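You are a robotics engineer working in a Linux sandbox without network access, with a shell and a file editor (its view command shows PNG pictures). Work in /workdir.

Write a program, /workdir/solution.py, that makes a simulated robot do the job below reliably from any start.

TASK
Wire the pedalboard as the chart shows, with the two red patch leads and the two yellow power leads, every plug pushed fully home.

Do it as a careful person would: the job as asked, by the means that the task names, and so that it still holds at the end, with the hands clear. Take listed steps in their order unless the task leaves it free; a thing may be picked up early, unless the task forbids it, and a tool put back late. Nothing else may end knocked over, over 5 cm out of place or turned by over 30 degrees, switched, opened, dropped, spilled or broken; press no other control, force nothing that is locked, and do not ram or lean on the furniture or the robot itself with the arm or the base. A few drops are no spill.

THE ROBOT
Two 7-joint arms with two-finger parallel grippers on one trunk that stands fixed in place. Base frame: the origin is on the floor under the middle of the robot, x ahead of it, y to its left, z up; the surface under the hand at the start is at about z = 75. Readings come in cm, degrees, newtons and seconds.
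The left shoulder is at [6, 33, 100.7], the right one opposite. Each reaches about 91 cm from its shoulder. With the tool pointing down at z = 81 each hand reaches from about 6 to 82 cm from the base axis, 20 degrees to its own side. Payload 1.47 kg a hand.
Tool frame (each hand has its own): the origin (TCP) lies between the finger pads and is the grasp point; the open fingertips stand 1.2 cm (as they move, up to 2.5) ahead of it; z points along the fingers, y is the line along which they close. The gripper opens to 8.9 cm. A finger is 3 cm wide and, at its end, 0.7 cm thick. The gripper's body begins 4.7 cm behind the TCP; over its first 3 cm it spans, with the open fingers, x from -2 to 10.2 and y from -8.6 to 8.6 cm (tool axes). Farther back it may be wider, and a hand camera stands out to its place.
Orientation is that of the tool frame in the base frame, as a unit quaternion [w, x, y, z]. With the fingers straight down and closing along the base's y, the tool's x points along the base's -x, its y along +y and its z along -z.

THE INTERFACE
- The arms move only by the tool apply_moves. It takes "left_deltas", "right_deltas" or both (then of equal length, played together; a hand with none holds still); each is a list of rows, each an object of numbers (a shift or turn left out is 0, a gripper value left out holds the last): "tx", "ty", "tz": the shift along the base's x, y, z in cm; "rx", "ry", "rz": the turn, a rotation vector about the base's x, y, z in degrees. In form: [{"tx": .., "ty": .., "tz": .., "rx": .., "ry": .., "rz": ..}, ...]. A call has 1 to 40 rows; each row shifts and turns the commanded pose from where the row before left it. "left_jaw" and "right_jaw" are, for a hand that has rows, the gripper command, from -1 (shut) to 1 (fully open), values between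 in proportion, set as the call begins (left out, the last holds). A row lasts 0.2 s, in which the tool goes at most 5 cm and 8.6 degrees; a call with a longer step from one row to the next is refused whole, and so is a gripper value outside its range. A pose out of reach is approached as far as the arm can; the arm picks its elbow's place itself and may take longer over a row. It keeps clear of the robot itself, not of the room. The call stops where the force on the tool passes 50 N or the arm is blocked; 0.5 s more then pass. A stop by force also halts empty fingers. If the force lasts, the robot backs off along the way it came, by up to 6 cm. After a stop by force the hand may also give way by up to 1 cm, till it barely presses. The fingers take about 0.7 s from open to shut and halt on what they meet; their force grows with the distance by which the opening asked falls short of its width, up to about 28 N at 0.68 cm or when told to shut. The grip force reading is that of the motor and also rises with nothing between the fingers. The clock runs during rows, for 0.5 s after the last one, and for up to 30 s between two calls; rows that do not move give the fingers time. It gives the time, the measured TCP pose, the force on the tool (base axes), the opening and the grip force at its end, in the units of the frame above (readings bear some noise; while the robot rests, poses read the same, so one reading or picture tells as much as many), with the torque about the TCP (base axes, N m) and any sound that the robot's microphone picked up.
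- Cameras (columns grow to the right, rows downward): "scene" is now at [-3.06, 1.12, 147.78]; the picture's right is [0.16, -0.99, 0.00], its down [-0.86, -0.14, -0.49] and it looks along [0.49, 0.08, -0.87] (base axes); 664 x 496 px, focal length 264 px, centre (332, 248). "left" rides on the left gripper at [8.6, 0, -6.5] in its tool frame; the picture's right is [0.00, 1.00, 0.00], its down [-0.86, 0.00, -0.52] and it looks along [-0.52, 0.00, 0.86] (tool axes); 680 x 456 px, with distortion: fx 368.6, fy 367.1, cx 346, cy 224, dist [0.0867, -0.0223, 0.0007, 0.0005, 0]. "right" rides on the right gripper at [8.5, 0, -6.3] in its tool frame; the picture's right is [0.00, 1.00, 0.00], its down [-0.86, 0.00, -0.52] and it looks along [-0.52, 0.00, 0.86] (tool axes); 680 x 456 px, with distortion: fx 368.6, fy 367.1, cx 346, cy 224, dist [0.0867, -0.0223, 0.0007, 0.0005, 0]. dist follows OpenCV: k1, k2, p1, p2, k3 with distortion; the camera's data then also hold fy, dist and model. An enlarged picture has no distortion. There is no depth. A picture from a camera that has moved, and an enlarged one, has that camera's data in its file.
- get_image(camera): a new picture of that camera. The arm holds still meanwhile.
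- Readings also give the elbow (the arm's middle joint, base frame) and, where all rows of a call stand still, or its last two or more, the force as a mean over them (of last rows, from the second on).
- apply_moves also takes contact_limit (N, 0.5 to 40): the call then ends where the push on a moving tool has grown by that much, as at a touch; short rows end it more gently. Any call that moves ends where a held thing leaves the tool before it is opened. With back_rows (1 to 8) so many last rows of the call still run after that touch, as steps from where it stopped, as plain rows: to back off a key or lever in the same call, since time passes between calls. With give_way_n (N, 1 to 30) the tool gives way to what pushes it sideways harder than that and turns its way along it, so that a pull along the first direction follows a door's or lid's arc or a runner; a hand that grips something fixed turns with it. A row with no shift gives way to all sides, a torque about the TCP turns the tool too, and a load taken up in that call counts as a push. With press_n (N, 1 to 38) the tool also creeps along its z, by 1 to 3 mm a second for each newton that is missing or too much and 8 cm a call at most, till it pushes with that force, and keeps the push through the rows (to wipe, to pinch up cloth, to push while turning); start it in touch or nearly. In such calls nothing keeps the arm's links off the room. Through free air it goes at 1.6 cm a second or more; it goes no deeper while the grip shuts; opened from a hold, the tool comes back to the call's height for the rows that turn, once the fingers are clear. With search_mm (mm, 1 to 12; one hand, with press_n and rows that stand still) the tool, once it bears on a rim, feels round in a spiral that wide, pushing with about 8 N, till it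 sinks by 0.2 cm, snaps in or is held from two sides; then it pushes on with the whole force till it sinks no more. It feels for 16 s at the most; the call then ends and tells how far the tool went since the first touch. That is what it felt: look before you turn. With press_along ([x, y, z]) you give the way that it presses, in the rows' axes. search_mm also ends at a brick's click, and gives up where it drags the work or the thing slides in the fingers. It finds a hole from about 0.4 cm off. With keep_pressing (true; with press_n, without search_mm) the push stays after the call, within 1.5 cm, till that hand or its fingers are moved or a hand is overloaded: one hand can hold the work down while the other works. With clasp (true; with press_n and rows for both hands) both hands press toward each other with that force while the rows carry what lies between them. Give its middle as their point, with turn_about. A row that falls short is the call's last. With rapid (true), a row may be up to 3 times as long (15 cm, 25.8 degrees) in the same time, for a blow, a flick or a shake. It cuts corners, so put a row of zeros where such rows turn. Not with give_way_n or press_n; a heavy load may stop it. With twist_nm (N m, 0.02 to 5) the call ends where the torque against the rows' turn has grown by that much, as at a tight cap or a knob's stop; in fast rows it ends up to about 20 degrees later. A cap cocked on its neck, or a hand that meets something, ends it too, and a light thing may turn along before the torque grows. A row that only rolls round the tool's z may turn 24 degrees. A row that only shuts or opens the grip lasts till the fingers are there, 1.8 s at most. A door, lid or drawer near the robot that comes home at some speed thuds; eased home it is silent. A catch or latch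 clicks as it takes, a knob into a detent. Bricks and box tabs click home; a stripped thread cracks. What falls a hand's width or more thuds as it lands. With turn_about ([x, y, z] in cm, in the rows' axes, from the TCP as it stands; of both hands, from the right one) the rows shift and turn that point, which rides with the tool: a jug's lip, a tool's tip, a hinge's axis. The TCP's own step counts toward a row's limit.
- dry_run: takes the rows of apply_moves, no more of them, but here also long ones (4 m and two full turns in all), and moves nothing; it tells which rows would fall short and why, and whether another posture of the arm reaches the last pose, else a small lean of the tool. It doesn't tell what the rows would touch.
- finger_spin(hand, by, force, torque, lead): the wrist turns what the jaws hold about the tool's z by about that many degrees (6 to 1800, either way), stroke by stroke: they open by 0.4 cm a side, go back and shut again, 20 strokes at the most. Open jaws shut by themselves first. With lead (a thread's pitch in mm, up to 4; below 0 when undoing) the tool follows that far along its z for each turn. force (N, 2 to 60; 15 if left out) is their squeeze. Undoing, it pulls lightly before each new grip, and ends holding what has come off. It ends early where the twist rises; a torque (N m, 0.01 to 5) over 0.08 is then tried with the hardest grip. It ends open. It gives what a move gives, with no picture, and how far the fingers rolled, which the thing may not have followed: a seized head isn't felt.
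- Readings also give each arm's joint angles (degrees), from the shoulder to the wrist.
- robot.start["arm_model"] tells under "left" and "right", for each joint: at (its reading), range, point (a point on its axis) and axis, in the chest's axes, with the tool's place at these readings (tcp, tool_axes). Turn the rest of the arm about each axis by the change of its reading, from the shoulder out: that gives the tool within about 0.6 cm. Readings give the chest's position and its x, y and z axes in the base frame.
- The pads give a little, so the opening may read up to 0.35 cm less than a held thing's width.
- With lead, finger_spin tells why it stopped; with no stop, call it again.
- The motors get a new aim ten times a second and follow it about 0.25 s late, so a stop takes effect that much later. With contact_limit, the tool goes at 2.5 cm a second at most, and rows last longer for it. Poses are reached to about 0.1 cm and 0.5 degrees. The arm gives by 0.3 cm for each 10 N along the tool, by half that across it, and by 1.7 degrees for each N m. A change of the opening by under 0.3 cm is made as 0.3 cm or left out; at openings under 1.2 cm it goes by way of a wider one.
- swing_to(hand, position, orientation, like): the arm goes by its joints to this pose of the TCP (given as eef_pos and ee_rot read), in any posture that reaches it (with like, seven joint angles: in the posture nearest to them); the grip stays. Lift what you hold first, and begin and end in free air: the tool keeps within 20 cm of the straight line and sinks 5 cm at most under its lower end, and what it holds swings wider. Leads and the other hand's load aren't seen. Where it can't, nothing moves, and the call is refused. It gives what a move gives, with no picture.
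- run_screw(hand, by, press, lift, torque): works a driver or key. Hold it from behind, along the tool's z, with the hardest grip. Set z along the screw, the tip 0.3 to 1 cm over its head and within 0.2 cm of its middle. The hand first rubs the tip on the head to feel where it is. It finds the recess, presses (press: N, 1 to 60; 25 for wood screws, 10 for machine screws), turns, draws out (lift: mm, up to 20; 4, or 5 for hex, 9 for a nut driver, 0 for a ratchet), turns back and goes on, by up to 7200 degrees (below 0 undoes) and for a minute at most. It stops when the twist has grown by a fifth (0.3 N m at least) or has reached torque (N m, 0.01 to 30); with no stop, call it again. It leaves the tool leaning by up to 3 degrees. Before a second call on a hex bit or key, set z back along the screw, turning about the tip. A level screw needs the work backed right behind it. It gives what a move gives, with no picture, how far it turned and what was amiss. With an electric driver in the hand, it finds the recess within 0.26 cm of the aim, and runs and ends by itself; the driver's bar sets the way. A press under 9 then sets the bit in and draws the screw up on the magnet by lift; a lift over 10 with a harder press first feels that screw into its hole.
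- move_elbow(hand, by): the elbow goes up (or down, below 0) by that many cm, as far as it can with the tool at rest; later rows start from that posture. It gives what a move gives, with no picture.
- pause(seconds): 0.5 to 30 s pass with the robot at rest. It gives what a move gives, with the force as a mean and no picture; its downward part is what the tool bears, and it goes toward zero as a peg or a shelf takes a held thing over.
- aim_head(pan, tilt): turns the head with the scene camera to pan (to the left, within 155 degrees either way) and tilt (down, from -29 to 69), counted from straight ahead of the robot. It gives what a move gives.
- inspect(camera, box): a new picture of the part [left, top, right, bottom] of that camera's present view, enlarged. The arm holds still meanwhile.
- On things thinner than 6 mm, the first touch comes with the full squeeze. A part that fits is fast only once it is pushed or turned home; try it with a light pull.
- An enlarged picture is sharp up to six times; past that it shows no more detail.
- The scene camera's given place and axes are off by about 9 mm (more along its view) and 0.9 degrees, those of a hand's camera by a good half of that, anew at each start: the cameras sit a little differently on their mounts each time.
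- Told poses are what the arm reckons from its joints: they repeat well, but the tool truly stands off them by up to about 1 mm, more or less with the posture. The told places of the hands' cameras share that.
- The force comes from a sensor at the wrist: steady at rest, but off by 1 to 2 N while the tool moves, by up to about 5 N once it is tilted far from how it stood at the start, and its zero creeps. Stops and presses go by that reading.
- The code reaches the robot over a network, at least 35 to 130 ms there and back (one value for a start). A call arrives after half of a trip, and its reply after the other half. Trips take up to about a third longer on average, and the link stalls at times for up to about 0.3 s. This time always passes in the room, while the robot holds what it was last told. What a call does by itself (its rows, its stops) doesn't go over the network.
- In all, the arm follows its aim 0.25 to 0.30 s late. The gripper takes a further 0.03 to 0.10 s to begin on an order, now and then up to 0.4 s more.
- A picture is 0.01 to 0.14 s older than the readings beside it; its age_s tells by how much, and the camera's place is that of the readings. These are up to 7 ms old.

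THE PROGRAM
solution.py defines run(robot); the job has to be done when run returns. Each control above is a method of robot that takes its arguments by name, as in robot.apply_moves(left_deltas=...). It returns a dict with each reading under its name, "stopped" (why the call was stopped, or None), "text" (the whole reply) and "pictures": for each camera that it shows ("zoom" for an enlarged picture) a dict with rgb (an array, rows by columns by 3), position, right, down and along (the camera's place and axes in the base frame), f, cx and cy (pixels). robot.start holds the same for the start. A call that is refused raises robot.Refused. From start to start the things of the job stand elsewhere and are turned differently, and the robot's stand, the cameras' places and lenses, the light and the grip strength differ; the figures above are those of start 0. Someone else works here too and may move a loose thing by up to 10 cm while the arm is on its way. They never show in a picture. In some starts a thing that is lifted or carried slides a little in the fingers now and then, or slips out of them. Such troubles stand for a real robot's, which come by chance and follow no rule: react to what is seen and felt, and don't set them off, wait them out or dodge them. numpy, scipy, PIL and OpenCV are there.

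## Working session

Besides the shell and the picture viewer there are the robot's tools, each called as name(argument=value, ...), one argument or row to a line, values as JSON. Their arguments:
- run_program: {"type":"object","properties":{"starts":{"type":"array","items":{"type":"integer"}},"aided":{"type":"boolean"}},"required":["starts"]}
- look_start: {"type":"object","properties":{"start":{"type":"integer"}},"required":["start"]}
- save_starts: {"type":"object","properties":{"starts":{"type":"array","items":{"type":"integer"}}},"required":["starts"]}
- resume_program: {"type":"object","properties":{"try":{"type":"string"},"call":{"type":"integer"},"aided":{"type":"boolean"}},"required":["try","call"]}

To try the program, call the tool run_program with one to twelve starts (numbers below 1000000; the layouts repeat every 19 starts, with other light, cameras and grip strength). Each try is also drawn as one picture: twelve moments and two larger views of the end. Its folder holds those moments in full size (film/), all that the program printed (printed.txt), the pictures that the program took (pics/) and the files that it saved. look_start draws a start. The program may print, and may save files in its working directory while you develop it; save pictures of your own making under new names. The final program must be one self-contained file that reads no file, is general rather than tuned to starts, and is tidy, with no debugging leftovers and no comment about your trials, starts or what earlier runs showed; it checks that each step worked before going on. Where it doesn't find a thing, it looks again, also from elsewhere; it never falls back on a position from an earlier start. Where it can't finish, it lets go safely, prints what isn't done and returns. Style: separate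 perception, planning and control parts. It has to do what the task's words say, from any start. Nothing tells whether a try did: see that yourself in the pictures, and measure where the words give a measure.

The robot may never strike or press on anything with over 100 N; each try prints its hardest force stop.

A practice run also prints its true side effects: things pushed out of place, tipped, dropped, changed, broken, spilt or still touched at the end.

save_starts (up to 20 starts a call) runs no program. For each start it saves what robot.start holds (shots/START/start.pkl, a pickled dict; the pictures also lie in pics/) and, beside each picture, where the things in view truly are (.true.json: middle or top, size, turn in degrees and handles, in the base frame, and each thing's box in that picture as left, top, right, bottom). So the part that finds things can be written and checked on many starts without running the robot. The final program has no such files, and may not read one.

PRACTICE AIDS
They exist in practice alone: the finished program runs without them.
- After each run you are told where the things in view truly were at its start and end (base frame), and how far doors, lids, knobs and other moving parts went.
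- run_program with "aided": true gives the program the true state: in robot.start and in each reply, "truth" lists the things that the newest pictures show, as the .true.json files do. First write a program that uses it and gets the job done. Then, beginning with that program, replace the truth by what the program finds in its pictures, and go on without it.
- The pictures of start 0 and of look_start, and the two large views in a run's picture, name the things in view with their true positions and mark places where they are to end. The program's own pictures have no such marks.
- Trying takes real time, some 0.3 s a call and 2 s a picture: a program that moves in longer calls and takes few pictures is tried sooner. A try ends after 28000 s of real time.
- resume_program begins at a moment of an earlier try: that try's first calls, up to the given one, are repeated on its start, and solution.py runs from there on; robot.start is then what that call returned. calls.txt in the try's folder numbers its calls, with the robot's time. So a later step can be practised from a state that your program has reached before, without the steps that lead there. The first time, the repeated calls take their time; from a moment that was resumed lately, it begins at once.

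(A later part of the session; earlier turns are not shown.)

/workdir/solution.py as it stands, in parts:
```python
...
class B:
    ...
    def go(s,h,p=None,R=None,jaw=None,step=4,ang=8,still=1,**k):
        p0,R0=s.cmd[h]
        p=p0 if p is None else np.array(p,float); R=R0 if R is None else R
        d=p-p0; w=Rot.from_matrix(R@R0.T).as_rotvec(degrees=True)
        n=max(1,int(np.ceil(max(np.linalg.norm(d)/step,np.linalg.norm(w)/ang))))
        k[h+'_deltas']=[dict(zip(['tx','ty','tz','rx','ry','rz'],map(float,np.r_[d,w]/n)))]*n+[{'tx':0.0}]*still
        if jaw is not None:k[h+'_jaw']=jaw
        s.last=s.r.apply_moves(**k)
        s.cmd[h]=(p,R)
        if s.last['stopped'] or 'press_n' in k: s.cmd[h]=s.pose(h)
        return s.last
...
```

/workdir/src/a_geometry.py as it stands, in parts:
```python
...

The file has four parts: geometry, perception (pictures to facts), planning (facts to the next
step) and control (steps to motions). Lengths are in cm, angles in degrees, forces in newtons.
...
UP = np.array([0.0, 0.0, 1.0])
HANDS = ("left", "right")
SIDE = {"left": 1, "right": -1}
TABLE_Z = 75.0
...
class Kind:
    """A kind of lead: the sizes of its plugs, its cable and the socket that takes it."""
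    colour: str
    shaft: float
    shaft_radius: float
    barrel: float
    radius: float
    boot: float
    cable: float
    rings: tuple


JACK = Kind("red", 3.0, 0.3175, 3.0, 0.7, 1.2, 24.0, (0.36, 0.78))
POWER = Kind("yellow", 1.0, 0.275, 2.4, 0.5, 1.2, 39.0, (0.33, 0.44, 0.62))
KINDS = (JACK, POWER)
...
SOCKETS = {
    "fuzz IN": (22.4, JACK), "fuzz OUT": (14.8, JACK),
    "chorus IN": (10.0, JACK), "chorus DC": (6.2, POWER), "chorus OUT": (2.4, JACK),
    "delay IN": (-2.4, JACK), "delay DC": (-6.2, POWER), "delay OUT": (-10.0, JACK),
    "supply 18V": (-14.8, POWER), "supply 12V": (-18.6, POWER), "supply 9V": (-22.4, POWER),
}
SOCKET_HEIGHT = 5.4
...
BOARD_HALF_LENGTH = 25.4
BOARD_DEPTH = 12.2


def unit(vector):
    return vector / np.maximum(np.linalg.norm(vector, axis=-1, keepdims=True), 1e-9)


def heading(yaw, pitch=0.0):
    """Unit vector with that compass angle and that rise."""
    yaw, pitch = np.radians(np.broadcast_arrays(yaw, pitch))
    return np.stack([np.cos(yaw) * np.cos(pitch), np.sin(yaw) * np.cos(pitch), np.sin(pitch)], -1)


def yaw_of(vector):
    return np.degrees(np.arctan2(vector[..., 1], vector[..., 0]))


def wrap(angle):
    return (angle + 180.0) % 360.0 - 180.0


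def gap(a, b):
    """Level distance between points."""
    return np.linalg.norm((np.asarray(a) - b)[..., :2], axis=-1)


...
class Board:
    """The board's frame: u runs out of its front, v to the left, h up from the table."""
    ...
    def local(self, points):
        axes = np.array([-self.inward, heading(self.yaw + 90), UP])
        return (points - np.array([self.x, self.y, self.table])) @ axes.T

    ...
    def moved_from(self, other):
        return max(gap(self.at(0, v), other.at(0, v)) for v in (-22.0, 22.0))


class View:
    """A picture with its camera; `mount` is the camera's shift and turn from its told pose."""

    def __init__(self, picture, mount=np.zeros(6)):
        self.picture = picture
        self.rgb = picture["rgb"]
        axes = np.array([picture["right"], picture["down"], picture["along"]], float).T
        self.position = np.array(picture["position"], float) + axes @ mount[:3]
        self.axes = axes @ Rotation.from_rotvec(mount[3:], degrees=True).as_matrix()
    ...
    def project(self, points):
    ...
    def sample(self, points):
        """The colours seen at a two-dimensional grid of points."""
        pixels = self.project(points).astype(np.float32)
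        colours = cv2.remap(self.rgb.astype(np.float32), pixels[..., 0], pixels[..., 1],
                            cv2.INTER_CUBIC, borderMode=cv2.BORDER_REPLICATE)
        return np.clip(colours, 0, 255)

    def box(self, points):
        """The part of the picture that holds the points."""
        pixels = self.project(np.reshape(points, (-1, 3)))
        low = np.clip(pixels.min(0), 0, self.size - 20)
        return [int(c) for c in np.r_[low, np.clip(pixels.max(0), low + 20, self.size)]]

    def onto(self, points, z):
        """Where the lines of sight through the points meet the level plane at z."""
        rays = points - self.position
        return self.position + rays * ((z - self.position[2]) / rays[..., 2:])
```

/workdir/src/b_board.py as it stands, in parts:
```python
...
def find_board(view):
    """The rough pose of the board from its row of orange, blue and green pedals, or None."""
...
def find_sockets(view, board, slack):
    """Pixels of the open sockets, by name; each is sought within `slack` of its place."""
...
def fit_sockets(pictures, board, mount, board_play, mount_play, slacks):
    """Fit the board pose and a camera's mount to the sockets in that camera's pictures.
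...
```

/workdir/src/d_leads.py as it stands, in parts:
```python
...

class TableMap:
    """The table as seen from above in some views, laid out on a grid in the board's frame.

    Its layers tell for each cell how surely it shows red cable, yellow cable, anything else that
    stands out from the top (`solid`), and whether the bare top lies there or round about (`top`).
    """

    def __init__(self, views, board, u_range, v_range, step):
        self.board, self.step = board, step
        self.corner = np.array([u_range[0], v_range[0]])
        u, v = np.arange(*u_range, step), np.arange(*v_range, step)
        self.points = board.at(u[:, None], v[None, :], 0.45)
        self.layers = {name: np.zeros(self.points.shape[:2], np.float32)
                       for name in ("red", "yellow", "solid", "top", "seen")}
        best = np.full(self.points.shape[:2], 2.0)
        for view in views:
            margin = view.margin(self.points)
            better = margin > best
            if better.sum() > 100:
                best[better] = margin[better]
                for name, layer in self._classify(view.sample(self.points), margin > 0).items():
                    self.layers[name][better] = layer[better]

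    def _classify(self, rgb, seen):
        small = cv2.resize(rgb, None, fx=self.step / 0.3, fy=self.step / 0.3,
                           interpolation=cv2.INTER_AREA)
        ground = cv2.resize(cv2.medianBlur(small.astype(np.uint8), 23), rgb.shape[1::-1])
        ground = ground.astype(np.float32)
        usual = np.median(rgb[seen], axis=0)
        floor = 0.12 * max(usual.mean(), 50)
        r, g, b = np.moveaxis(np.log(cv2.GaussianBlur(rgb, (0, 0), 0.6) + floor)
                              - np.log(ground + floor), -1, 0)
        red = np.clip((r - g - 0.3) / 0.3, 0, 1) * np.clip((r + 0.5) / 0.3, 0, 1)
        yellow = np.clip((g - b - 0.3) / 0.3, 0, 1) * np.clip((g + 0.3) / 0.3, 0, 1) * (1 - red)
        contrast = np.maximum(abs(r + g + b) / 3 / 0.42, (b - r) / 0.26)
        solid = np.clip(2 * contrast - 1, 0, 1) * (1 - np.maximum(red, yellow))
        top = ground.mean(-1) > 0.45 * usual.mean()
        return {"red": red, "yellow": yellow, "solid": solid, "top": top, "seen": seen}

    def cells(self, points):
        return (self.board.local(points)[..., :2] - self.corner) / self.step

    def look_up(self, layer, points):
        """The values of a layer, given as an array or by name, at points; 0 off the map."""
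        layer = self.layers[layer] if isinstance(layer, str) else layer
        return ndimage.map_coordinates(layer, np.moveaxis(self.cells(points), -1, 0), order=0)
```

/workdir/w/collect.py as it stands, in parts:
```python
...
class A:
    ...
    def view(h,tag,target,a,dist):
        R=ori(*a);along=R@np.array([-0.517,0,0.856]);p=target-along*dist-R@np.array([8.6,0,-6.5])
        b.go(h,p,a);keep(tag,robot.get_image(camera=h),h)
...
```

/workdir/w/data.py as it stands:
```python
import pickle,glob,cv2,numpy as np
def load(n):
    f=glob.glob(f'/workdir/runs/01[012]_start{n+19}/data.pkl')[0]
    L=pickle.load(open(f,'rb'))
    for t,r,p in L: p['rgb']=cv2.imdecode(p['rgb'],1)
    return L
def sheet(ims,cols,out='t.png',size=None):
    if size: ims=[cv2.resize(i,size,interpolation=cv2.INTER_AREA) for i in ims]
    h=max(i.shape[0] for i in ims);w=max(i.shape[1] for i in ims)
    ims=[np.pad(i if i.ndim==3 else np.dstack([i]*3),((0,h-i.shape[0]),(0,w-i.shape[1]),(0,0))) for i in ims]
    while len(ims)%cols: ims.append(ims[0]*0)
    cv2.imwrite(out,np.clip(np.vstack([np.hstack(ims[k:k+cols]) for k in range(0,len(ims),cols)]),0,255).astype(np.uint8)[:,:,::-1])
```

View /workdir/w/t.png

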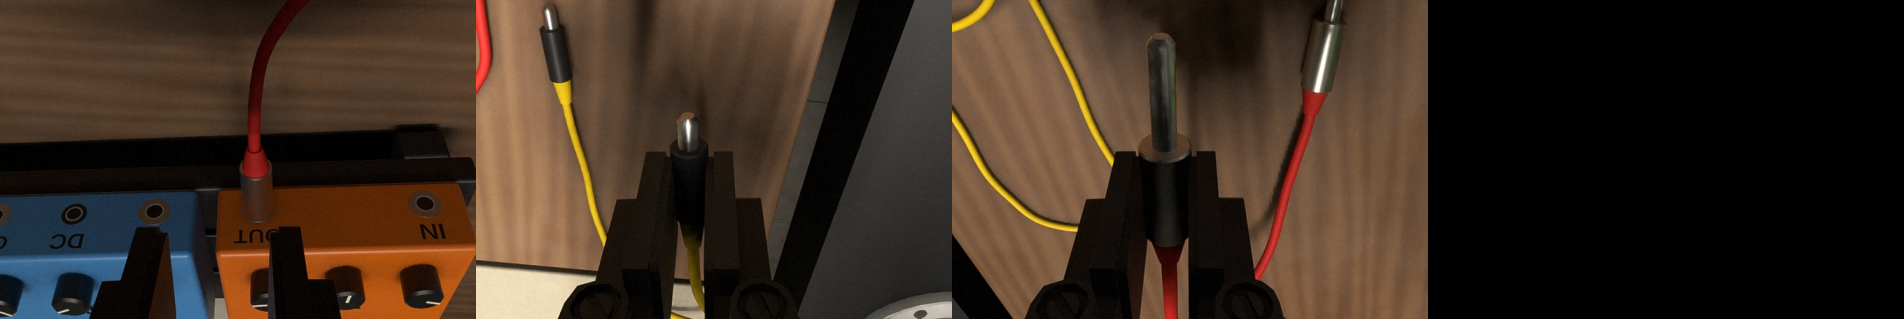

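```bash
cd /workdir/src; python3 - <<'E'
s=open('a_geometry.py').read()
s=s.replace('''    boot: float
    cable: float''','''    boot: float
    boot_radius: float
    cable: float''')
s=s.replace('0.7, 1.2, 24.0','0.7, 1.2, 0.56, 24.0').replace('0.5, 1.2, 39.0','0.5, 1.2, 0.4, 39.0')
s=s.replace('''class View:''','''@dataclass(frozen=True, eq=False)
class Plug:
    """A plug: `neck` is on its axis where boot and barrel meet; `axis` points to the tip."""
    kind: Kind
    neck: np.ndarray
    axis: np.ndarray
    socket: str = None

    def at(self, along):
        return self.neck + np.asarray(along, float)[..., None] * self.axis

    @property
    def tip(self):
        return self.at(self.kind.barrel + self.kind.shaft)

    @property
    def tail(self):
        return self.at(-self.kind.boot)


@dataclass(eq=False)
class Lead:
    """A lead: its plugs as far as seen, and its cable from the first of them on."""
    kind: Kind
    plugs: list
    cable: np.ndarray

    @property
    def sockets(self):
        return [plug.socket for plug in self.plugs if plug.socket]

    def cable_from(self, plug):
        return self.cable if plug is self.plugs[0] else self.cable[::-1]


class View:''')
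open('a_geometry.py','w').write(s)
E
cat >> d_leads.py <<'E'
def patch(along, across):
    """Sample places on both sides of a plug's axis, as (along, across) from its neck."""
    return np.array([(a, sign * c) for a in along for c in across for sign in (1, -1)])


def plug_match(table, kind, necks, yaws):
    """How well the map shows a plug (0 to 1) for each pair of a neck and a yaw."""
    forward, sideways = heading(yaws)[:, None], heading(yaws + 90)[:, None]

    def share(layer, places):
        points = necks[:, None] + places[:, :1] * forward + places[:, 1:] * sideways
        return table.look_up(layer, points).mean(1)

    front, tip = kind.barrel, kind.barrel + kind.shaft
    barrel, shaft = np.linspace(0.3, front - 0.25, 7), np.linspace(front + 0.2, tip - 0.15, 5)
    boot = share(kind.colour, np.r_[patch((-1.1, -0.8, -0.5, -0.2), (0.1,)),
                                    patch((-0.45, -0.3, -0.15), (0.72 * kind.boot_radius,))])
    body = share("solid", patch(barrel, (0.2 * kind.radius, 0.65 * kind.radius)))
    pin = share("solid", patch(shaft, (0.05, 0.18)))
    spill = share(kind.colour, patch((0.12, 0.3), (0.1, 0.3)))
    flanks = share("solid", np.r_[patch(barrel, (kind.radius + 0.25,)), patch(shaft, (0.6,)),
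                                  patch((tip + 0.4, tip + 0.8), (0.0, 0.3))])
    return boot * body ** 0.7 * (0.6 + 0.4 * pin) * (1 - 0.7 * spill) * (1 - 0.7 * flanks)


def find_plugs(table, kind, eye):
    """The plugs that lie on the map with their scores, best first; `eye` is the camera's place."""
    stride = max(1, round(0.16 / table.step))
    coloured = table.layers[kind.colour] > 0.5
    reach = round(0.3 / table.step)
    ends = (ndimage.binary_dilation(coloured, iterations=stride)
            & (ndimage.uniform_filter(table.layers["solid"], 2 * reach + 1) > 0.2))
    necks = table.points[::stride, ::stride][ends[::stride, ::stride]]
    turns = np.arange(0.0, 360.0, 10.0)
    necks, yaws = np.repeat(necks, len(turns), axis=0), np.tile(turns, len(necks))
    scores = plug_match(table, kind, necks, yaws)
    fine = np.array(list(itertools.product(*[np.linspace(-1, 1, 9)] * 3)))
    found = []
    while len(found) < 8 and len(scores) and scores.max() > 0.2:
        best = scores.argmax()
        near_necks = necks[best] + fine * [0.24, 0.24, 0]
        near_yaws = yaws[best] + fine[:, 2] * 10
        match = plug_match(table, kind, near_necks, near_yaws)
        weight = np.maximum(match - 0.93 * match.max(), 1e-9)
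        neck, yaw = weight @ near_necks / weight.sum(), weight @ near_yaws / weight.sum()
        ray = eye - neck
        neck = neck + ray * (table.board.table + kind.radius - neck[2]) / ray[2]
        found.append((match.max(), Plug(kind, neck, heading(yaw))))
        scores[(gap(necks, necks[best]) < 0.7)
               | ((gap(necks, necks[best]) < 1.6) & (abs(wrap(yaws - yaw)) < 100)
                  & (abs((necks - necks[best]) @ heading(yaw + 90)) < 0.7))] = 0
    return sorted(found, key=lambda entry: -entry[0])


def follow_cable(table, cost, start, yaw, length):
    """Beam search along a cable; for each half centimetre, the places, yaws, costs and parents."""
    turns = np.array([-30.0, -19, -11, -5, 0, 5, 11, 19, 30])
    places, yaws, totals = np.tile(start, (3, 1)), yaw + np.array([-12.0, 0, 12]), np.zeros(3)
    steps = [(places, yaws, totals, None)]
    for _ in range(int(2 * length)):
        parents = np.repeat(np.arange(len(yaws)), len(turns))
        turn = np.tile(turns, len(yaws))
        yaws = yaws[parents] + turn
        places = places[parents] + 0.5 * heading(yaws)
        totals = totals[parents] + 1 - table.look_up(1 - cost, places) + (turn / 30) ** 2
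        order = np.argsort(totals)
        cell = np.round(np.c_[places[order, :2] / 0.2, yaws[order] % 360 / 10]) @ [1e6, 1e2, 1]
        keep = order[np.sort(np.unique(cell, return_index=True)[1])[:700]]
        places, yaws, totals = places[keep], yaws[keep], totals[keep]
        steps.append((places, yaws, totals, parents[keep]))
    return steps


def traced_path(steps, step, index):
    path = []
    for places, _, _, parents in steps[step::-1]:
        path.append(places[index])
        index = None if parents is None else parents[index]
    return np.array(path[::-1])


def join_plugs(table, view, plugs):
    """Sort plugs of one kind into leads by following their cables; also how clear the choice is."""
    if not plugs:
        return [], 0.0
    kind = plugs[0].kind
    own = ndimage.gaussian_filter(table.layers[kind.colour], 0.12 / table.step)
    cover = np.maximum.reduce([table.layers[name] for name in ("red", "yellow", "solid")])
    cover = ndimage.maximum_filter(cover * (table.layers[kind.colour] < 0.2), 3)
    cost = 1 - np.maximum(np.minimum(own / 0.65, 1), 0.55 * cover)
    level = table.points[0, 0, 2]
    starts = [view.onto(plug.tail, level) for plug in plugs]
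    yaws = [yaw_of(start - view.onto(plug.neck, level)) for start, plug in zip(starts, plugs)]
    beams = [follow_cable(table, cost, start, yaw, 1.2 * kind.cable)
             for start, yaw in zip(starts, yaws)]

    def route(i, j):
        options = []
        for step, (places, headings, totals, _) in enumerate(beams[i]):
            total = (totals + 3 * gap(places, starts[j])
                     + abs(wrap(headings - yaws[j] + 180)) / 45)
            misfit = max(0.0, abs(step / 2 / kind.cable - 0.97) - 0.12)
            options.append((total.min() + 20 * misfit, step, total.argmin()))
        total, step, index = min(options)
        return total, traced_path(beams[i], step, index)

    def loose_end(i):
        step = min(range(min(len(beams[i]), int(2 * kind.cable))),
                   key=lambda k: beams[i][k][2][0] - 0.45 * k)
        return Lead(kind, [plugs[i]], traced_path(beams[i], step, 0))

    pairs = {}
    for i, j in itertools.combinations(range(len(plugs)), 2):
        (there, path), (back, way_back) = route(i, j), route(j, i)
        pairs[i, j] = (min(there, back), path if there <= back else way_back[::-1])
    unpaired = 0.35 * kind.cable
    choices = [()] + [(pair,) for pair in pairs] + [
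        (a, b) for a, b in itertools.combinations(pairs, 2) if not set(a) & set(b)]
    totals = [sum(pairs[pair][0] - 2 * unpaired for pair in choice) for choice in choices]
    order = np.argsort(totals)
    choice = choices[order[0]]
    leads = [Lead(kind, [plugs[i], plugs[j]], pairs[i, j][1]) for i, j in choice]
    leads += [loose_end(i) for i in range(len(plugs)) if not any(i in pair for pair in choice)]
    return leads, totals[order[1]] - totals[order[0]] if len(order) > 1 else 0.0


E
cat > ../w/t8.py <<'E'
import sys,time; sys.path.insert(0,'/workdir/w')
from data import *
for f in ('a_geometry','b_board','c_chart','d_leads'): exec(open(f'/workdir/src/{f}.py').read())
np.set_printoptions(precision=2,suppress=True,linewidth=200)
C=pickle.load(open('cal19.pkl','rb'))
ims=[]
for n in range(19):
    if n==15:continue
    L=load(n);T=L[0][1]['truth']
    b=Board(*C[n]['board']);V=[View(p,C[n]['scene']) for t,r,p in L if t=='tile']
    t0=time.time();m=TableMap(V,b,(-1.5,30),(-40,42),.08)
    s=''
    for k,nm in ((JACK,'jack plug'),(POWER,'power plug')):
        F=find_plugs(m,k,V[0].position)
        E=[]
        for sc,p in F[:4]:
            t=min((t for t in T if t['name']==nm),key=lambda t:gap(t['centre'],p.neck));c=(p.tip+p.tail)/2
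            E.append([gap(t['centre'],c),abs(wrap(t['yaw']+90-yaw_of(p.axis)))])
        leads,mg=join_plugs(m,V[0],[p for _,p in F[:4]])
        s+=f"{np.array([f[0] for f in F])} err {np.max(E,0)} L{[len(l.cable)/2-.5 for l in leads]} sep{[round(float(gap(l.plugs[0].neck,l.plugs[-1].neck))) for l in leads]} mg {mg:.0f} | "
    print(n,s,'%.1f'%(time.time()-t0))
    EE=[]
    for h in HANDS:
        P=[t for t in T if t['name'].endswith('plug') and (np.sin(np.radians(t['yaw']+90))<0)==(h=='left')]
        for t,p in zip(P,[p for tg,r,p in L if tg=='top_'+h]):
            v=View(p,C[n][h]);u0,v0,_=b.local(np.array(t['centre']));k=JACK if t['name'][0]=='j' else POWER
            m=TableMap([v],b,(u0-8,u0+8),(v0-8,v0+8),.05)
            F=[(sc,p) for sc,p in find_plugs(m,k,v.position) if gap((p.tip+p.tail)/2,t['centre'])<2]
            if not F: print('   none',t);continue
            sc,p=F[0];d=(p.tip+p.tail)/2-t['centre'];EE.append([sc,d@p.axis,d@heading(t['yaw']+180),wrap(t['yaw']+90-yaw_of(p.axis))])
    EE=np.array(EE);print('      hand min',EE.min(0),'max',EE.max(0))
E
cd ../w; python3 t8.py
```

```text
0 [0.93 0.9  0.85 0.82] err [0.19 2.16] L[23.5, 24.0] sep[6, 6] mg 14 | [1.   0.99 0.98 0.98 0.47 0.45 0.43 0.35] err [0.15 3.6 ] L[37.5, 37.5] sep[6, 6] mg 25 |  1.7
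      hand min [ 0.75 -0.14 -0.05 -0.8 ] max [0.96 0.09 0.12 0.39]
1 [0.81 0.77 0.7  0.69 0.24 0.22] err [0.23 2.99] L[23.0, 23.5] sep[6, 6] mg 14 | [1.   0.92 0.87 0.81 0.36 0.35 0.33 0.26] err [0.12 3.81] L[37.5, 38.0] sep[6, 6] mg 23 |  1.6
      hand min [ 0.84 -0.13  0.06 -0.75] max [1.   0.07 0.15 0.56]
2 [0.83 0.83 0.82 0.8  0.22 0.22 0.21] err [0.24 2.37] L[23.5, 24.0] sep[6, 6] mg 14 | [0.95 0.91 0.91 0.85 0.4  0.38 0.35 0.33] err [0.12 3.01] L[37.5, 37.5] sep[6, 6] mg 7 |  1.5
      hand min [ 0.69 -0.14 -0.08 -1.38] max [ 0.92 -0.02  0.06  0.83]
3 [0.86 0.8  0.78 0.73 0.24] err [0.26 1.91] L[23.0, 24.5] sep[6, 6] mg 14 | [0.99 0.96 0.9  0.83 0.46 0.43 0.32 0.27] err [0.21 3.17] L[37.5, 38.0] sep[6, 6] mg 25 |  1.4
      hand min [ 0.87 -0.11 -0.09 -1.48] max [0.97 0.04 0.03 0.5 ]
4 [0.9  0.8  0.76 0.72] err [0.22 1.56] L[23.5, 23.5] sep[6, 6] mg 14 | [0.99 0.96 0.95 0.87 0.47 0.41 0.37 0.36] err [0.14 3.79] L[37.5, 37.5] sep[6, 6] mg 24 |  1.5
      hand min [ 0.74 -0.01 -0.06 -0.5 ] max [0.99 0.16 0.12 0.91]
5 [0.86 0.85 0.78 0.73 0.25 0.23 0.22] err [0.15 3.07] L[24.0, 23.5] sep[6, 6] mg 14 | [0.99 0.99 0.98 0.95 0.41 0.41 0.39] err [0.12 2.89] L[37.5, 38.0] sep[6, 6] mg 23 |  1.5
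      hand min [ 0.78 -0.32 -0.09 -0.61] max [ 0.99 -0.08  0.01  0.4 ]
6 [0.91 0.89 0.83 0.79 0.24] err [0.21 2.28] L[24.0, 23.0] sep[6, 6] mg 14 | [1.   0.99 0.95 0.94 0.52 0.48 0.42 0.39] err [0.08 2.19] L[37.5, 37.5] sep[6, 6] mg 25 |  1.6
      hand min [ 0.81 -0.24 -0.12  0.03] max [ 0.99 -0.1  -0.    1.11]
7 [0.91 0.87 0.84 0.82] err [0.2  2.15] L[23.5, 23.5] sep[6, 6] mg 14 | [1.   0.99 0.99 0.95 0.49 0.42 0.41 0.34] err [0.16 1.95] L[37.0, 38.0] sep[6, 6] mg 25 |  1.5
      hand min [ 0.87 -0.25 -0.14 -0.5 ] max [ 1.   -0.01  0.11  0.88]
8 [0.84 0.76 0.72 0.72 0.44 0.42 0.29 0.27] err [0.25 1.78] L[24.0, 23.5] sep[6, 6] mg 14 | [1.   0.99 0.98 0.97 0.51 0.47 0.46 0.42] err [0.14 2.45] L[37.0, 37.5] sep[6, 6] mg 24 |  1.5
      hand min [ 0.75 -0.22 -0.21 -1.  ] max [ 1.    0.   -0.02  1.  ]
9 [0.74 0.73 0.71 0.71 0.26 0.26 0.25 0.24] err [0.12 1.46] L[23.5, 24.0] sep[6, 6] mg 14 | [0.96 0.91 0.87 0.84 0.46 0.46 0.45 0.43] err [0.11 4.02] L[37.5, 38.0] sep[6, 6] mg 25 |  1.7
      hand min [ 0.77 -0.12 -0.19 -0.77] max [0.99 0.   0.02 0.5 ]
10 [0.74 0.74 0.7  0.66 0.23] err [0.19 2.5 ] L[24.0, 23.5] sep[6, 6] mg 14 | [0.99 0.97 0.96 0.96 0.48 0.36 0.29 0.28] err [0.18 3.08] L[37.5, 37.5] sep[6, 6] mg 23 |  1.5
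      hand min [ 0.85 -0.17 -0.17 -1.19] max [ 0.99 -0.01  0.04  0.5 ]
11 [0.83 0.78 0.75 0.75 0.24 0.24 0.23 0.22] err [0.14 3.35] L[24.0, 23.5] sep[6, 6] mg 14 | [1.   1.   0.95 0.95 0.55 0.53 0.49 0.44] err [0.05 3.49] L[37.5, 36.0] sep[6, 6] mg 16 |  1.6
      hand min [ 0.82 -0.18 -0.17 -1.06] max [ 1.    0.02 -0.06  0.41]
12 [0.72 0.68 0.68 0.65 0.47 0.38 0.29 0.26] err [0.18 2.57] L[23.5, 24.0] sep[6, 6] mg 14 | [0.94 0.85 0.83 0.68 0.49 0.48 0.48 0.45] err [0.12 4.13] L[38.0, 38.0] sep[6, 6] mg 21 |  1.7
      hand min [ 0.79 -0.15 -0.01 -0.91] max [1.   0.02 0.22 0.7 ]
13 [0.77 0.77 0.74 0.73 0.54 0.26 0.25 0.25] err [0.24 1.08] L[24.0, 24.0] sep[6, 6] mg 14 | [0.92 0.9  0.84 0.84 0.48 0.47 0.43 0.4 ] err [0.09 4.44] L[37.5, 38.0] sep[6, 6] mg 22 |  1.7
      hand min [ 0.76 -0.11 -0.19 -0.91] max [0.98 0.11 0.14 1.13]
14 [0.75 0.73 0.67 0.64 0.36 0.36 0.35 0.32] err [0.25 1.96] L[24.0, 23.0] sep[6, 6] mg 14 | [0.95 0.95 0.91 0.86 0.29 0.24 0.21] err [0.16 4.22] L[37.5, 37.0] sep[6, 6] mg 24 |  1.5
      hand min [ 0.79 -0.21  0.04 -1.5 ] max [1.   0.08 0.14 0.61]
16 [0.79 0.74 0.74 0.7  0.25 0.24 0.23] err [0.23 2.86] L[24.0, 23.0] sep[6, 6] mg 14 | [0.99 0.94 0.93 0.92 0.54 0.44 0.42 0.37] err [0.13 4.27] L[38.0, 38.0] sep[6, 6] mg 24 |  1.6
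      hand min [ 0.81 -0.1  -0.09 -0.3 ] max [ 0.99 -0.01  0.05  0.99]
17 [0.81 0.8  0.77 0.76 0.24] err [0.14 2.52] L[24.0, 24.0] sep[6, 6] mg 14 | [0.99 0.98 0.95 0.93] err [0.07 3.94] L[37.5, 38.0] sep[6, 6] mg 25 |  1.4
      hand min [ 0.82 -0.2  -0.07 -0.81] max [ 0.98 -0.05  0.03  0.9 ]
18 [0.81 0.79 0.77 0.75 0.34 0.21] err [0.17 3.27] L[23.5, 23.5] sep[6, 6] mg 14 | [1.   0.98 0.98 0.94 0.22] err [0.08 3.65] L[37.5, 37.5] sep[6, 6] mg 25 |  1.5
      hand min [ 0.83 -0.21 -0.01 -0.72] max [ 0.97 -0.05  0.1   0.29]
```

```bash
cd /workdir/src; python3 - <<'E'
s=open('a_geometry.py').read()
s=s.replace('0.56, 24.0','0.56, 23.7').replace('0.4, 39.0','0.4, 37.6')
s=s.replace('''class View:''','''@dataclass(frozen=True, eq=False)
class Pose:
    """A tool pose, fingers down: the hand's camera stands out along `yaw`, raised by `tilt`.

    The yaw counts whole turns, as the wrist does.
    """
    position: np.ndarray
    yaw: float
    tilt: float = 0.0
    lean: float = 0.0

    @property
    def axes(self):
        turn = Rotation.from_euler("ZXY", [self.yaw, self.lean, -self.tilt], degrees=True)
        return turn.as_matrix() @ np.diag([1.0, -1.0, -1.0])

    def shifted(self, shift):
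        return replace(self, position=self.position + shift)

    def at_height(self, z):
        return self.shifted(UP * (z - self.position[2]))

    def place(self, plug):
        """A plug given in the tool's frame, in the base frame."""
        return Plug(plug.kind, self.position + self.axes @ plug.neck, self.axes @ plug.axis)


class View:''')
open('a_geometry.py','w').write(s)

s=open('d_leads.py').read()
s=s.replace('''        ground = ground.astype(np.float32)
''','''        clear = int(np.clip((4.0 - self.corner[0]) / self.step, 0, len(ground) - 1))
        ground = ground.astype(np.float32)[np.maximum(np.arange(len(ground)), clear)]
''')
s=s.replace('''        red = np.clip((r - g - 0.3) / 0.3, 0, 1) * np.clip((r + 0.5) / 0.3, 0, 1)
        yellow = np.clip((g - b - 0.3) / 0.3, 0, 1) * np.clip((g + 0.3) / 0.3, 0, 1) * (1 - red)
''','''        red = ramp(r - g, 0.3, 0.6) * ramp(r, -0.6, -0.3) * ramp(g - b, 0.6, 0.3)
        yellow = ramp(g - b, 0.3, 0.6) * ramp(g, -0.45, -0.15) * ramp(r - g, 0.35, 0.15)
''')
s=s.replace("np.clip(2 * contrast - 1, 0, 1)","ramp(contrast, 0.5, 1.0)")
s=s.replace('''class TableMap:''','''def ramp(value, none, full):
    return np.clip((value - none) / (full - none), 0, 1)


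class TableMap:''')
s=s.replace('''    boot = share(kind.colour, np.r_[patch((-1.1, -0.8, -0.5, -0.2), (0.1,)),
                                    patch((-0.45, -0.3, -0.15), (0.72 * kind.boot_radius,))])
''','''    boot = share(kind.colour, patch((-1.1, -0.8, -0.5, -0.2), (0.1,))) ** 0.5
    boot *= share(kind.colour, patch((-0.45, -0.3, -0.15), (0.72 * kind.boot_radius,)))
''')
a=s.index('def join_plugs');
s=s[:a]+'''def same_plug(a, b):
    if a.socket or b.socket:
        return a.socket == b.socket
    return a.kind is b.kind and gap(a.neck, b.neck) < 1.0 and a.axis @ b.axis > 0.9


def raised_cable(path, plugs, view, board):
    """A path on the map as a cable in space: it comes down from each socket to the table."""
    along = np.arange(len(path)) / 2
    height = np.full(len(path), 0.2)
    for plug, run in zip(plugs, (along, along[::-1])):
        if plug.socket:
            droop = np.cos(np.pi / 2 * np.minimum(run / 16, 1)) ** 2
            height = np.maximum(height, SOCKET_HEIGHT * droop)
    return view.onto(path, board.table + height[:, None])


def join_plugs(table, view, plugs, known):
    """Sort plugs of one kind into leads by following their cables; `known` are earlier leads."""
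    if not plugs:
        return []
    kind = plugs[0].kind
    own = ndimage.gaussian_filter(table.layers[kind.colour], 0.12 / table.step)
    cover = np.maximum.reduce([table.layers[name] for name in ("red", "yellow", "solid")])
    cover = ndimage.maximum_filter(cover * (table.layers[kind.colour] < 0.2), 3)
    support = np.maximum(np.minimum(own / 0.65, 1), 0.55 * cover)
    level = table.points[0, 0, 2]
    starts = [view.onto(plug.tail, level) for plug in plugs]
    yaws = [yaw_of(start - view.onto(plug.neck, level)) for start, plug in zip(starts, plugs)]
    beams = [follow_cable(table, support, start, yaw, 1.2 * kind.cable)
             for start, yaw in zip(starts, yaws)]
    owners = [next((lead for lead in known if any(same_plug(plug, old) for old in lead.plugs)), None)
              for plug in plugs]

    def route(i, j):
        options = []
        for step, (places, headings, totals, _) in enumerate(beams[i]):
            total = totals + 3 * gap(places, starts[j]) + abs(wrap(headings - yaws[j] + 180)) / 45
            misfit = max(0.0, abs(step / 2 / kind.cable - 0.97) - 0.12)
            options.append((total.min() + 20 * misfit, step, total.argmin()))
        total, step, index = min(options)
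        return total, traced_path(beams[i], step, index)

    def open_route(i):
        step = min(range(int(2 * kind.cable)), key=lambda k: beams[i][k][2][0] - 0.45 * k)
        return traced_path(beams[i], step, 0)

    gains, paths = {}, {}
    for i, j in itertools.combinations(range(len(plugs)), 2):
        (there, path), (back, way_back) = route(i, j), route(j, i)
        paths[i, j] = path if there <= back else way_back[::-1]
        gains[i, j] = 0.7 * kind.cable - min(there, back)
        if owners[i] and owners[i] is owners[j]:
            gains[i, j] += 100 if len(owners[i].sockets) == 2 else 8
        elif any(owner and len(owner.plugs) == 2 for owner in (owners[i], owners[j])):
            gains[i, j] -= 4 if owners[i] and owners[j] else 1
    choices = [()] + [(pair,) for pair in paths] + [
        (a, b) for a, b in itertools.combinations(paths, 2) if not set(a) & set(b)]
    pairs = max(choices, key=lambda choice: sum(gains[pair] for pair in choice))
    groups = [([plugs[i], plugs[j]], paths[i, j]) for i, j in pairs]
    groups += [([plug], open_route(i)) for i, plug in enumerate(plugs)
               if not any(i in pair for pair in pairs)]
    return [Lead(kind, ends, raised_cable(path, ends, view, table.board)) for ends, path in groups]


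def plug_in_socket(board, name, proud=0.0):
    """The plug that sits in a socket and stands out by `proud` more than when fully home."""
    kind = SOCKETS[name][1]
    return Plug(kind, board.socket(name) - (kind.barrel + proud) * board.inward, board.inward, name)


def standing_proud(table, view, name):
    """How far the plug in a socket is short of home, by its boot; None where none shows."""
    kind, level = SOCKETS[name][1], table.points[0, 0, 2]
    step = 0.04
    offsets = np.arange(-1.6, kind.shaft + 1.0, step)
    crest = plug_in_socket(table.board, name).at(-offsets) + UP * kind.boot_radius
    across = heading(table.board.yaw + 90) * np.array([-0.1, 0, 0.1])[:, None, None]
    colour = table.look_up(kind.colour, view.onto(crest + across, level)).mean(0)
    window = int(0.8 / step)
    rise = np.convolve(colour, np.r_[np.ones(window), -np.ones(window)], "same") / window
    rise[:window] = rise[-window:] = 0
    return offsets[rise.argmax()] - step / 2 if rise.max() > 0.6 else None


@dataclass
class Survey:
    """All that one round of pictures from the head shows."""
    board: Board
    table: TableMap
    leads: list
    proud: dict

    def lead_in(self, socket):
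        return next((lead for lead in self.leads if socket in lead.sockets), None)


def survey_table(views, board, known):
    """Find every plug, loose or in a socket, and the cables between them."""
    table = TableMap(views, board, (-4.0, 33.0), (-42.0, 42.0), 0.08)
    view = views[0]
    empty = {name for each in views for name in find_sockets(each, board, 0.4)}
    filled = {name for lead in known for name in lead.sockets}
    proud = {name: standing_proud(table, view, name) for name in SOCKETS if name not in empty}
    proud = {name: by for name, by in proud.items() if by is not None or name in filled}
    leads, taken = [], []
    for kind in KINDS:
        plugs = [plug_in_socket(board, name, proud[name] or 0.0)
                 for name in proud if SOCKETS[name][1] is kind]
        taken += [view.onto(plug.at(np.linspace(-2, 3, 11)), board.table) for plug in plugs]
        for score, plug in find_plugs(table, kind, view.position):
            middle = plug.at(kind.barrel / 2)
            if (len(plugs) < 4 and score > 0.5
                    and all(gap(points, middle).min() > 0.7 for points in taken)):
                plugs.append(plug)
                taken.append(plug.at(np.linspace(0, kind.barrel + kind.shaft, 13)))
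        leads += join_plugs(table, view, plugs, known)
    return Survey(board, table, leads, proud)


def close_look(view, board, plug):
    """The plug as a hand's camera shows it near the place expected, or None."""
    u, v, _ = board.local(plug.at(1.5))
    table = TableMap([view], board, (u - 8, u + 8), (v - 8, v + 8), 0.05)
    near = [seen for score, seen in find_plugs(table, plug.kind, view.position)
            if score > 0.4 and gap(seen.neck, plug.neck) < 1.2 and seen.axis @ plug.axis > 0.93]
    return near[0] if near else None


def plug_outline(kind, necks, axes, eye):
    """Pairs of close points along the edges that a held plug shows to a camera at `eye`."""
    necks, axes = necks[:, None], axes[:, None]
    ball = necks + (kind.barrel + kind.shaft - kind.shaft_radius) * axes
    side = unit(np.cross(axes, necks - eye))
    crest = np.cross(axes, side)
    forward = unit(np.cross(ball - eye, side))

    def line(start, end, radius, count, nudge):
        along = (np.linspace(start, end, count) + nudge)[:, None]
        return [necks + along * axes + sign * radius * side for sign in (1, -1)]

    def arc(centre, radius, middle, spread, count, nudge):
        angle = (np.radians(np.linspace(-spread, spread, count)) + nudge)[:, None]
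        return [centre + radius * (np.cos(angle) * middle + np.sin(angle) * side)]

    def edges(nudge):
        shaft_end = kind.barrel + kind.shaft - kind.shaft_radius
        return np.concatenate(
            line(kind.barrel + 0.25, shaft_end, kind.shaft_radius, 8, nudge)
            + line(kind.barrel - 0.4, kind.barrel - 0.05, kind.radius, 3, nudge)
            + line(-0.9, -0.9, 0.3, 0, nudge)
            + arc(ball, kind.shaft_radius, forward, 70, 13, nudge)
            + arc(necks + kind.barrel * axes, kind.radius, crest, 75, 11, nudge)
            + arc(necks, kind.radius, crest, 35, 9, nudge), axis=1)

    return edges(0.0), edges(0.02)


def held_plug(view, pose, expected):
    """Fit the plug in the fingers to a picture of that hand; both plugs are in the tool's frame.

    The pads leave it free to slide along them and to pitch. Also gives the fit's strength.
    """
    smooth = cv2.GaussianBlur(np.sqrt(view.rgb.astype(np.float32) + 4), (0, 0), 1.3)
    gx, gy = cv2.Sobel(smooth, -1, 1, 0) / 8, cv2.Sobel(smooth, -1, 0, 1) / 8
    energy, even, odd = (gx * gx + gy * gy).sum(-1), (gx * gx - gy * gy).sum(-1), (2 * gx * gy).sum(-1)
    norm = energy ** 0.75 + 0.03
    even, odd = even / norm, odd / norm
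    kind, pivot, axes = expected.kind, expected.at(expected.kind.barrel - GRIP_SETBACK), pose.axes

    def plugs(changes):
        turned = Rotation.from_rotvec(changes[:, 3:] * [0, 1] @ np.eye(3)[[0, 1]] + changes[:, 3:4] * UP,
                                      degrees=True).apply(expected.axis)
        return pivot + changes[:, :3] - (kind.barrel - GRIP_SETBACK) * turned, turned

    def strength(changes):
        necks, turned = plugs(changes)
        here, on = (view.project(points) for points in plug_outline(
            kind, pose.position + necks @ axes.T, turned @ axes.T, view.position))
        angle = 2 * np.arctan2(on[..., 0] - here[..., 0], here[..., 1] - on[..., 1])
        at = [here[..., 1], here[..., 0]]
        fit = (ndimage.map_coordinates(even, at, order=1) * np.cos(angle)
               + ndimage.map_coordinates(odd, at, order=1) * np.sin(angle))
        return fit.mean(1)

    play = np.array([0.5, 0.1, 0.35, 1.0, 7.0])
    random = np.random.default_rng(0)
    changes = random.normal(size=(6000, 5)) * play * random.uniform(0.1, 1.2, (6000, 1))
    for shrink in 0.25 * 0.68 ** np.arange(9):
        merit = strength(changes) - 0.015 * np.log1p(((changes / (0.4 * play)) ** 2).sum(1))
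        best = changes[np.argsort(-merit)[:60]]
        changes = np.r_[best, np.repeat(best, 20, axis=0) + random.normal(size=(1200, 5)) * play * shrink]
    necks, turned = plugs(best[:1])
    return Plug(kind, necks[0], turned[0]), strength(best[:1])[0]


'''
s=s.replace("def follow_cable(table, cost,","def follow_cable(table, support,").replace("1 - table.look_up(1 - cost, places)","1 - table.look_up(support, places)")
s=s.replace("            + line(-0.9, -0.9, 0.3, 0, nudge)\n","")
s=s.replace('''Rotation.from_rotvec(changes[:, 3:] * [0, 1] @ np.eye(3)[[0, 1]] + changes[:, 3:4] * UP,
                                      degrees=True).apply(expected.axis)''','''Rotation.from_euler("zy", changes[:, 3:], degrees=True).apply(expected.axis)''')
open('d_leads.py','w').write(s)
s=open('a_geometry.py').read()
s=s.replace('''BOARD_DEPTH = 12.2
''','''BOARD_DEPTH = 12.2

FINGER_REACH = 2.52       # from the TCP to the tips of nearly shut fingers
FINGER_HALF_WIDTH = 1.5
FINGER_THICKNESS = 0.7
GRIP_SETBACK = 1.8        # from the front of a plug's barrel to the middle of the pads
''')
open('a_geometry.py','w').write(s)
E
cat > e_plan.py <<'E'
# ======================================================================================
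# Planning: which plug next, with which hand, and by which way
# ======================================================================================

SHOULDERS = {hand: np.array([6.0, 33.0 * SIDE[hand], 100.7]) for hand in HANDS}
PARKED = {hand: Pose(np.array([30.0, 48.0 * SIDE[hand], 108.0]), -150.0 * SIDE[hand])
          for hand in HANDS}
HOVER_HEIGHT = 13.5       # of the TCP: the fingertips pass over the knobs
TIP_CLEARANCE = 0.1       # between the fingertips and the table in a grasp
STAND_OFF = 3.0           # between a plug's tip and its socket before it goes in

# Points on the hand, with the fingers nearly shut: toward the camera, across, above the tips.
HAND_POINTS = np.array(
    [(x, side * y, h) for h, depth, y in ((0, 1.5, 2.1), (3, 1.6, 3.3), (5, 2.0, 4.3), (7.2, 2.0, 4.7))
     for x in (-depth, 0, depth) for side in (-1, -0.5, 0, 0.5, 1)]
    + [(x, y, 7.4) for x in (4, 6, 8, 10.3) for y in (-2.6, 0, 2.6)])


@dataclass
class Grasp:
    """A hand's pose on a plug or a cable, and how wide its fingers come down."""
    hand: str
    pose: Pose
    opening: float
    cost: float


@dataclass
class Insertion:
    """Take a loose plug and put it into a socket; `way` leads from the lift to above the socket."""
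    lead: Lead
    plug: Plug
    socket: str
    grasp: Grasp
    way: list
    cost: float

    @property
    def poses(self):
        return [hover_over(self.grasp.pose), self.grasp.pose] + self.way


@dataclass
class Tow:
    """Take a lead by its cable and draw its plug to where the fingers can get at it."""
    lead: Lead
    grasp: Grasp
    goal: Pose
    cost: float

    @property
    def poses(self):
        return [hover_over(self.grasp.pose), self.grasp.pose, self.goal, hover_over(self.goal)]


def hover_over(grasp_pose):
    return grasp_pose.shifted(UP * (HOVER_HEIGHT - FINGER_REACH - TIP_CLEARANCE))


def grasp_pose(board, point, yaw):
    return Pose(np.r_[point[:2], board.table + FINGER_REACH + TIP_CLEARANCE], yaw)


def grip_point(plug):
    return plug.at(plug.kind.barrel - GRIP_SETBACK)


def strain(hand, pose):
    """How awkward a pose is for an arm: 0 at ease, 1 at about its limit."""
    distance = gap(pose.position, SHOULDERS[hand])
    furthest = np.interp(pose.position[2], (85, 105, 120), (71, 64, 52))
    twist = abs(pose.yaw + 40 * SIDE[hand])
    return max(0.0, (distance - furthest + 14) / 14, (32 - distance) / 10, (twist - 110) / 55)


def wrist_yaws(hand, yaw):
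    """The yaws within a wrist's range that lay the fingers along a line at that angle."""
    return [turn for turn in wrap(yaw) + 180.0 * np.arange(-2, 3)
            if abs(turn + 40 * SIDE[hand]) < 175]


def board_clearance(survey, pose):
    """Least distance between a hand that stands on the table and the board with its plugs."""
    points = (pose.position - UP * FINGER_REACH + HAND_POINTS[:, :1] * heading(pose.yaw)
              + HAND_POINTS[:, 1:2] * heading(pose.yaw + 90) + HAND_POINTS[:, 2:] * UP)
    u, v, h = survey.board.local(points).T
    least = np.maximum(u - 0.3, abs(v) - BOARD_HALF_LENGTH).min()
    for name in survey.proud:
        place, kind = SOCKETS[name]
        least = min(least, np.maximum.reduce([u - kind.barrel - kind.boot, abs(v - place) - kind.radius,
                                              h - SOCKET_HEIGHT - kind.radius]).min())
    return least


def clutter(survey, without=None, near=None, spare=0.0):
    """Points on all leads, with their radii; left out are a lead, or its part round a point."""
    parts = [np.zeros((0, 4))]
    for lead in survey.leads:
        ends = [np.c_[plug.at(along), np.where((along < 0) | (along > lead.kind.barrel),
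                                               lead.kind.shaft_radius, lead.kind.radius)]
                for plug in lead.plugs
                for along in [np.arange(-lead.kind.boot, lead.kind.barrel + lead.kind.shaft, 0.4)]]
        chain = np.concatenate([ends[0][::-1], np.c_[lead.cable, np.full(len(lead.cable), 0.2)]]
                               + ends[1:])
        if lead is without:
            if near is None:
                continue
            run = np.r_[0, np.cumsum(gap(chain[1:], chain[:-1]))]
            chain = chain[abs(run - run[np.linalg.norm(chain[:, :3] - near, axis=1).argmin()]) > spare]
        parts.append(chain)
    return np.concatenate(parts)


def finger_room(things, point, yaw, opening):
    """Least distance between things and the patch that the fingers come down on and sweep."""
    offsets = things[:, :3] - point
    along = abs(offsets @ heading(yaw)) - FINGER_HALF_WIDTH
    across = abs(offsets @ heading(yaw + 90)) - opening / 2 - FINGER_THICKNESS
    outside = np.hypot(np.maximum(along, 0), np.maximum(across, 0))
    return np.min(outside + np.minimum(np.maximum(along, across), 0) - things[:, 3], initial=5.0)


def grasps_at(survey, things, point, yaw, radius):
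    """The ways to put the fingers round something that lies along `yaw` at a point."""
    opening = 2 * radius + (1.4 if finger_room(things, point, yaw, 2 * radius + 1.4) > 0.3 else 0.8)
    room = finger_room(things, point, yaw, opening)
    if room < 0.05:
        return []
    grasps = []
    for hand in HANDS:
        for turn in wrist_yaws(hand, yaw):
            pose = grasp_pose(survey.board, point, turn)
            margin = board_clearance(survey, pose)
            if margin > 0.4 and strain(hand, pose) < 1.3:
                cost = 3 * ramp(room, 1.0, 0.0) + 2 * ramp(margin, 1.5, 0.4)
                grasps.append(Grasp(hand, pose, opening, cost + 3 * strain(hand, pose) ** 2))
    return grasps


def plug_grasps(survey, lead, plug):
    things = clutter(survey, lead, grip_point(plug), plug.kind.shaft + GRIP_SETBACK + 0.5)
    return grasps_at(survey, things, grip_point(plug), yaw_of(plug.axis), plug.kind.radius)


def plug_in_hand(plug, pose):
    """A plug in the frame of the tool that has shut on it, centred between the pads."""
    neck, axis = (plug.neck - pose.position) @ pose.axes, plug.axis @ pose.axes
    return Plug(plug.kind, neck * [1, 0, 1], unit(axis * [1, 0, 1]))


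def aimed_pose(board, socket, held, yaw, distance):
    """The tool pose that points a held plug straight at a socket, its tip that far from it."""
    facing = np.sign(held.axis[0])
    pose = Pose(np.zeros(3), yaw + wrap(board.yaw + 90 * (1 - facing) - yaw),
                facing * np.degrees(np.arcsin(held.axis[2])))
    return pose.shifted(board.socket(socket) - distance * board.inward - pose.place(held).tip)


def winding(lead, plug):
    """How far a lead turns in all, from its other end to this plug's tip (left is positive)."""
    path = np.r_[lead.cable_from(plug)[::-1], [plug.tip]]
    return wrap(np.diff(yaw_of(np.diff(path, axis=0)))).sum()


def laying_way(survey, lead, socket, mate, grasp, aimed):
    """Poses that lift a whole patch lead and lay its other plug out on a free part of the table."""
    board, things = survey.board, clutter(survey, lead)
    trail, drop = 9.5, 28.5
    place = SOCKETS[socket][0]
    tail = plug_in_socket(board, socket).tail
    options = []
    for u, v in itertools.product(np.arange(17.0, 25.0), place + np.arange(-14.0, 15.0, 2.0)):
        spot = board.at(u, v)
        lying = spot + unit((tail - spot) * [1, 1, 0]) * np.arange(0.0, 8.0)[:, None]
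        above = replace(aimed, position=spot + trail * board.inward + UP * (drop + 4))
        if abs(v) < 26 and survey.table.look_up("top", board.at([u + 4], [v])).all():
            room = np.min(gap(things[:, None], lying), initial=5.0)
            cost = (4 * ramp(room, 5.0, 0.0) + 3 * strain(grasp.hand, above) ** 2
                    + 0.3 * abs(gap(spot, tail) - 21)
                    + 0.08 * abs(v - place - 8 * np.sign(SOCKETS[mate][0] - place)))
            options.append((cost, above))
    if not options:
        return 3.0, [aimed.at_height(board.table + HOVER_HEIGHT)]
    cost, above = min(options, key=lambda option: option[0])
    lifted = grasp.pose.at_height(above.position[2] - 8)
    return 0.3 * cost, [lifted, above, above.shifted(-4 * UP)]


def insertions(survey, lead, plug, socket, mate):
    """The ways to put that plug into `socket`, where the lead's other end belongs in `mate`."""
    board = survey.board
    for grasp in plug_grasps(survey, lead, plug):
        held = plug_in_hand(plug, grasp.pose)
        facing = np.sign(held.axis[0])
        aimed = aimed_pose(board, socket, held, -40.0 * SIDE[grasp.hand], STAND_OFF)
        home = aimed.shifted(board.inward * (STAND_OFF + plug.kind.shaft))
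        if strain(grasp.hand, home) > 1.3:
            continue
        cost = grasp.cost + 3 * strain(grasp.hand, home) ** 2 + (facing < 0) * 3
        cost += gap(plug.neck, aimed.position) / 15
        if plug.kind is JACK and not lead.sockets:
            extra, way = laying_way(survey, lead, socket, mate, grasp, aimed)
        else:
            wanted = 180 * np.sign(SOCKETS[mate][0] - SOCKETS[socket][0])
            coil = abs(winding(lead, plug) + aimed.yaw - grasp.pose.yaw - wanted)
            extra = 2.0 * (coil > 180) * bool(lead.sockets)
            way = [hover_over(grasp.pose), aimed.at_height(board.table + HOVER_HEIGHT)]
        yield Insertion(lead, plug, socket, grasp, way + [aimed, home], cost + extra)


def tows(survey, lead, plug, socket):
    """The ways to draw a plug by its cable to a free place in reach of a hand that can plug it."""
    board, cable = survey.board, lead.cable_from(plug)
    others = clutter(survey, lead)
    anchor = next((end.tail for end in lead.plugs if end.socket), None)
    for index in range(4, min(len(cable) - 4, 30)):
        point, run = cable[index], index / 2
        yaw = yaw_of(cable[index - 2] - cable[index + 2])
        if point[2] > board.table + 2.5 or not survey.table.look_up("top", point[None]).all():
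            continue
        grasps = grasps_at(survey, clutter(survey, lead, point, 2.4), point, yaw, 0.3)
        if not grasps:
            continue
        goals = []
        for u, v in itertools.product(np.arange(9.0, 25.0, 1.5), np.arange(-27.0, 26.0, 1.5)):
            shift = (board.at(u, v) - grip_point(plug)) * [1, 1, 0]
            body = plug.at(np.linspace(-2, plug.kind.barrel + plug.kind.shaft, 5)) + shift
            hold = point + shift
            slack = np.inf if anchor is None else lead.kind.cable - run - gap(hold, anchor)
            if 3 < np.linalg.norm(shift) < 22 and slack > 3 and board.local(hold)[0] > 7 and (
                    survey.table.look_up("top", np.r_[body, [hold]] - 2 * board.inward).all()):
                room = np.min(gap(others[:, None], np.r_[body[:4], [hold]]), initial=5.0)
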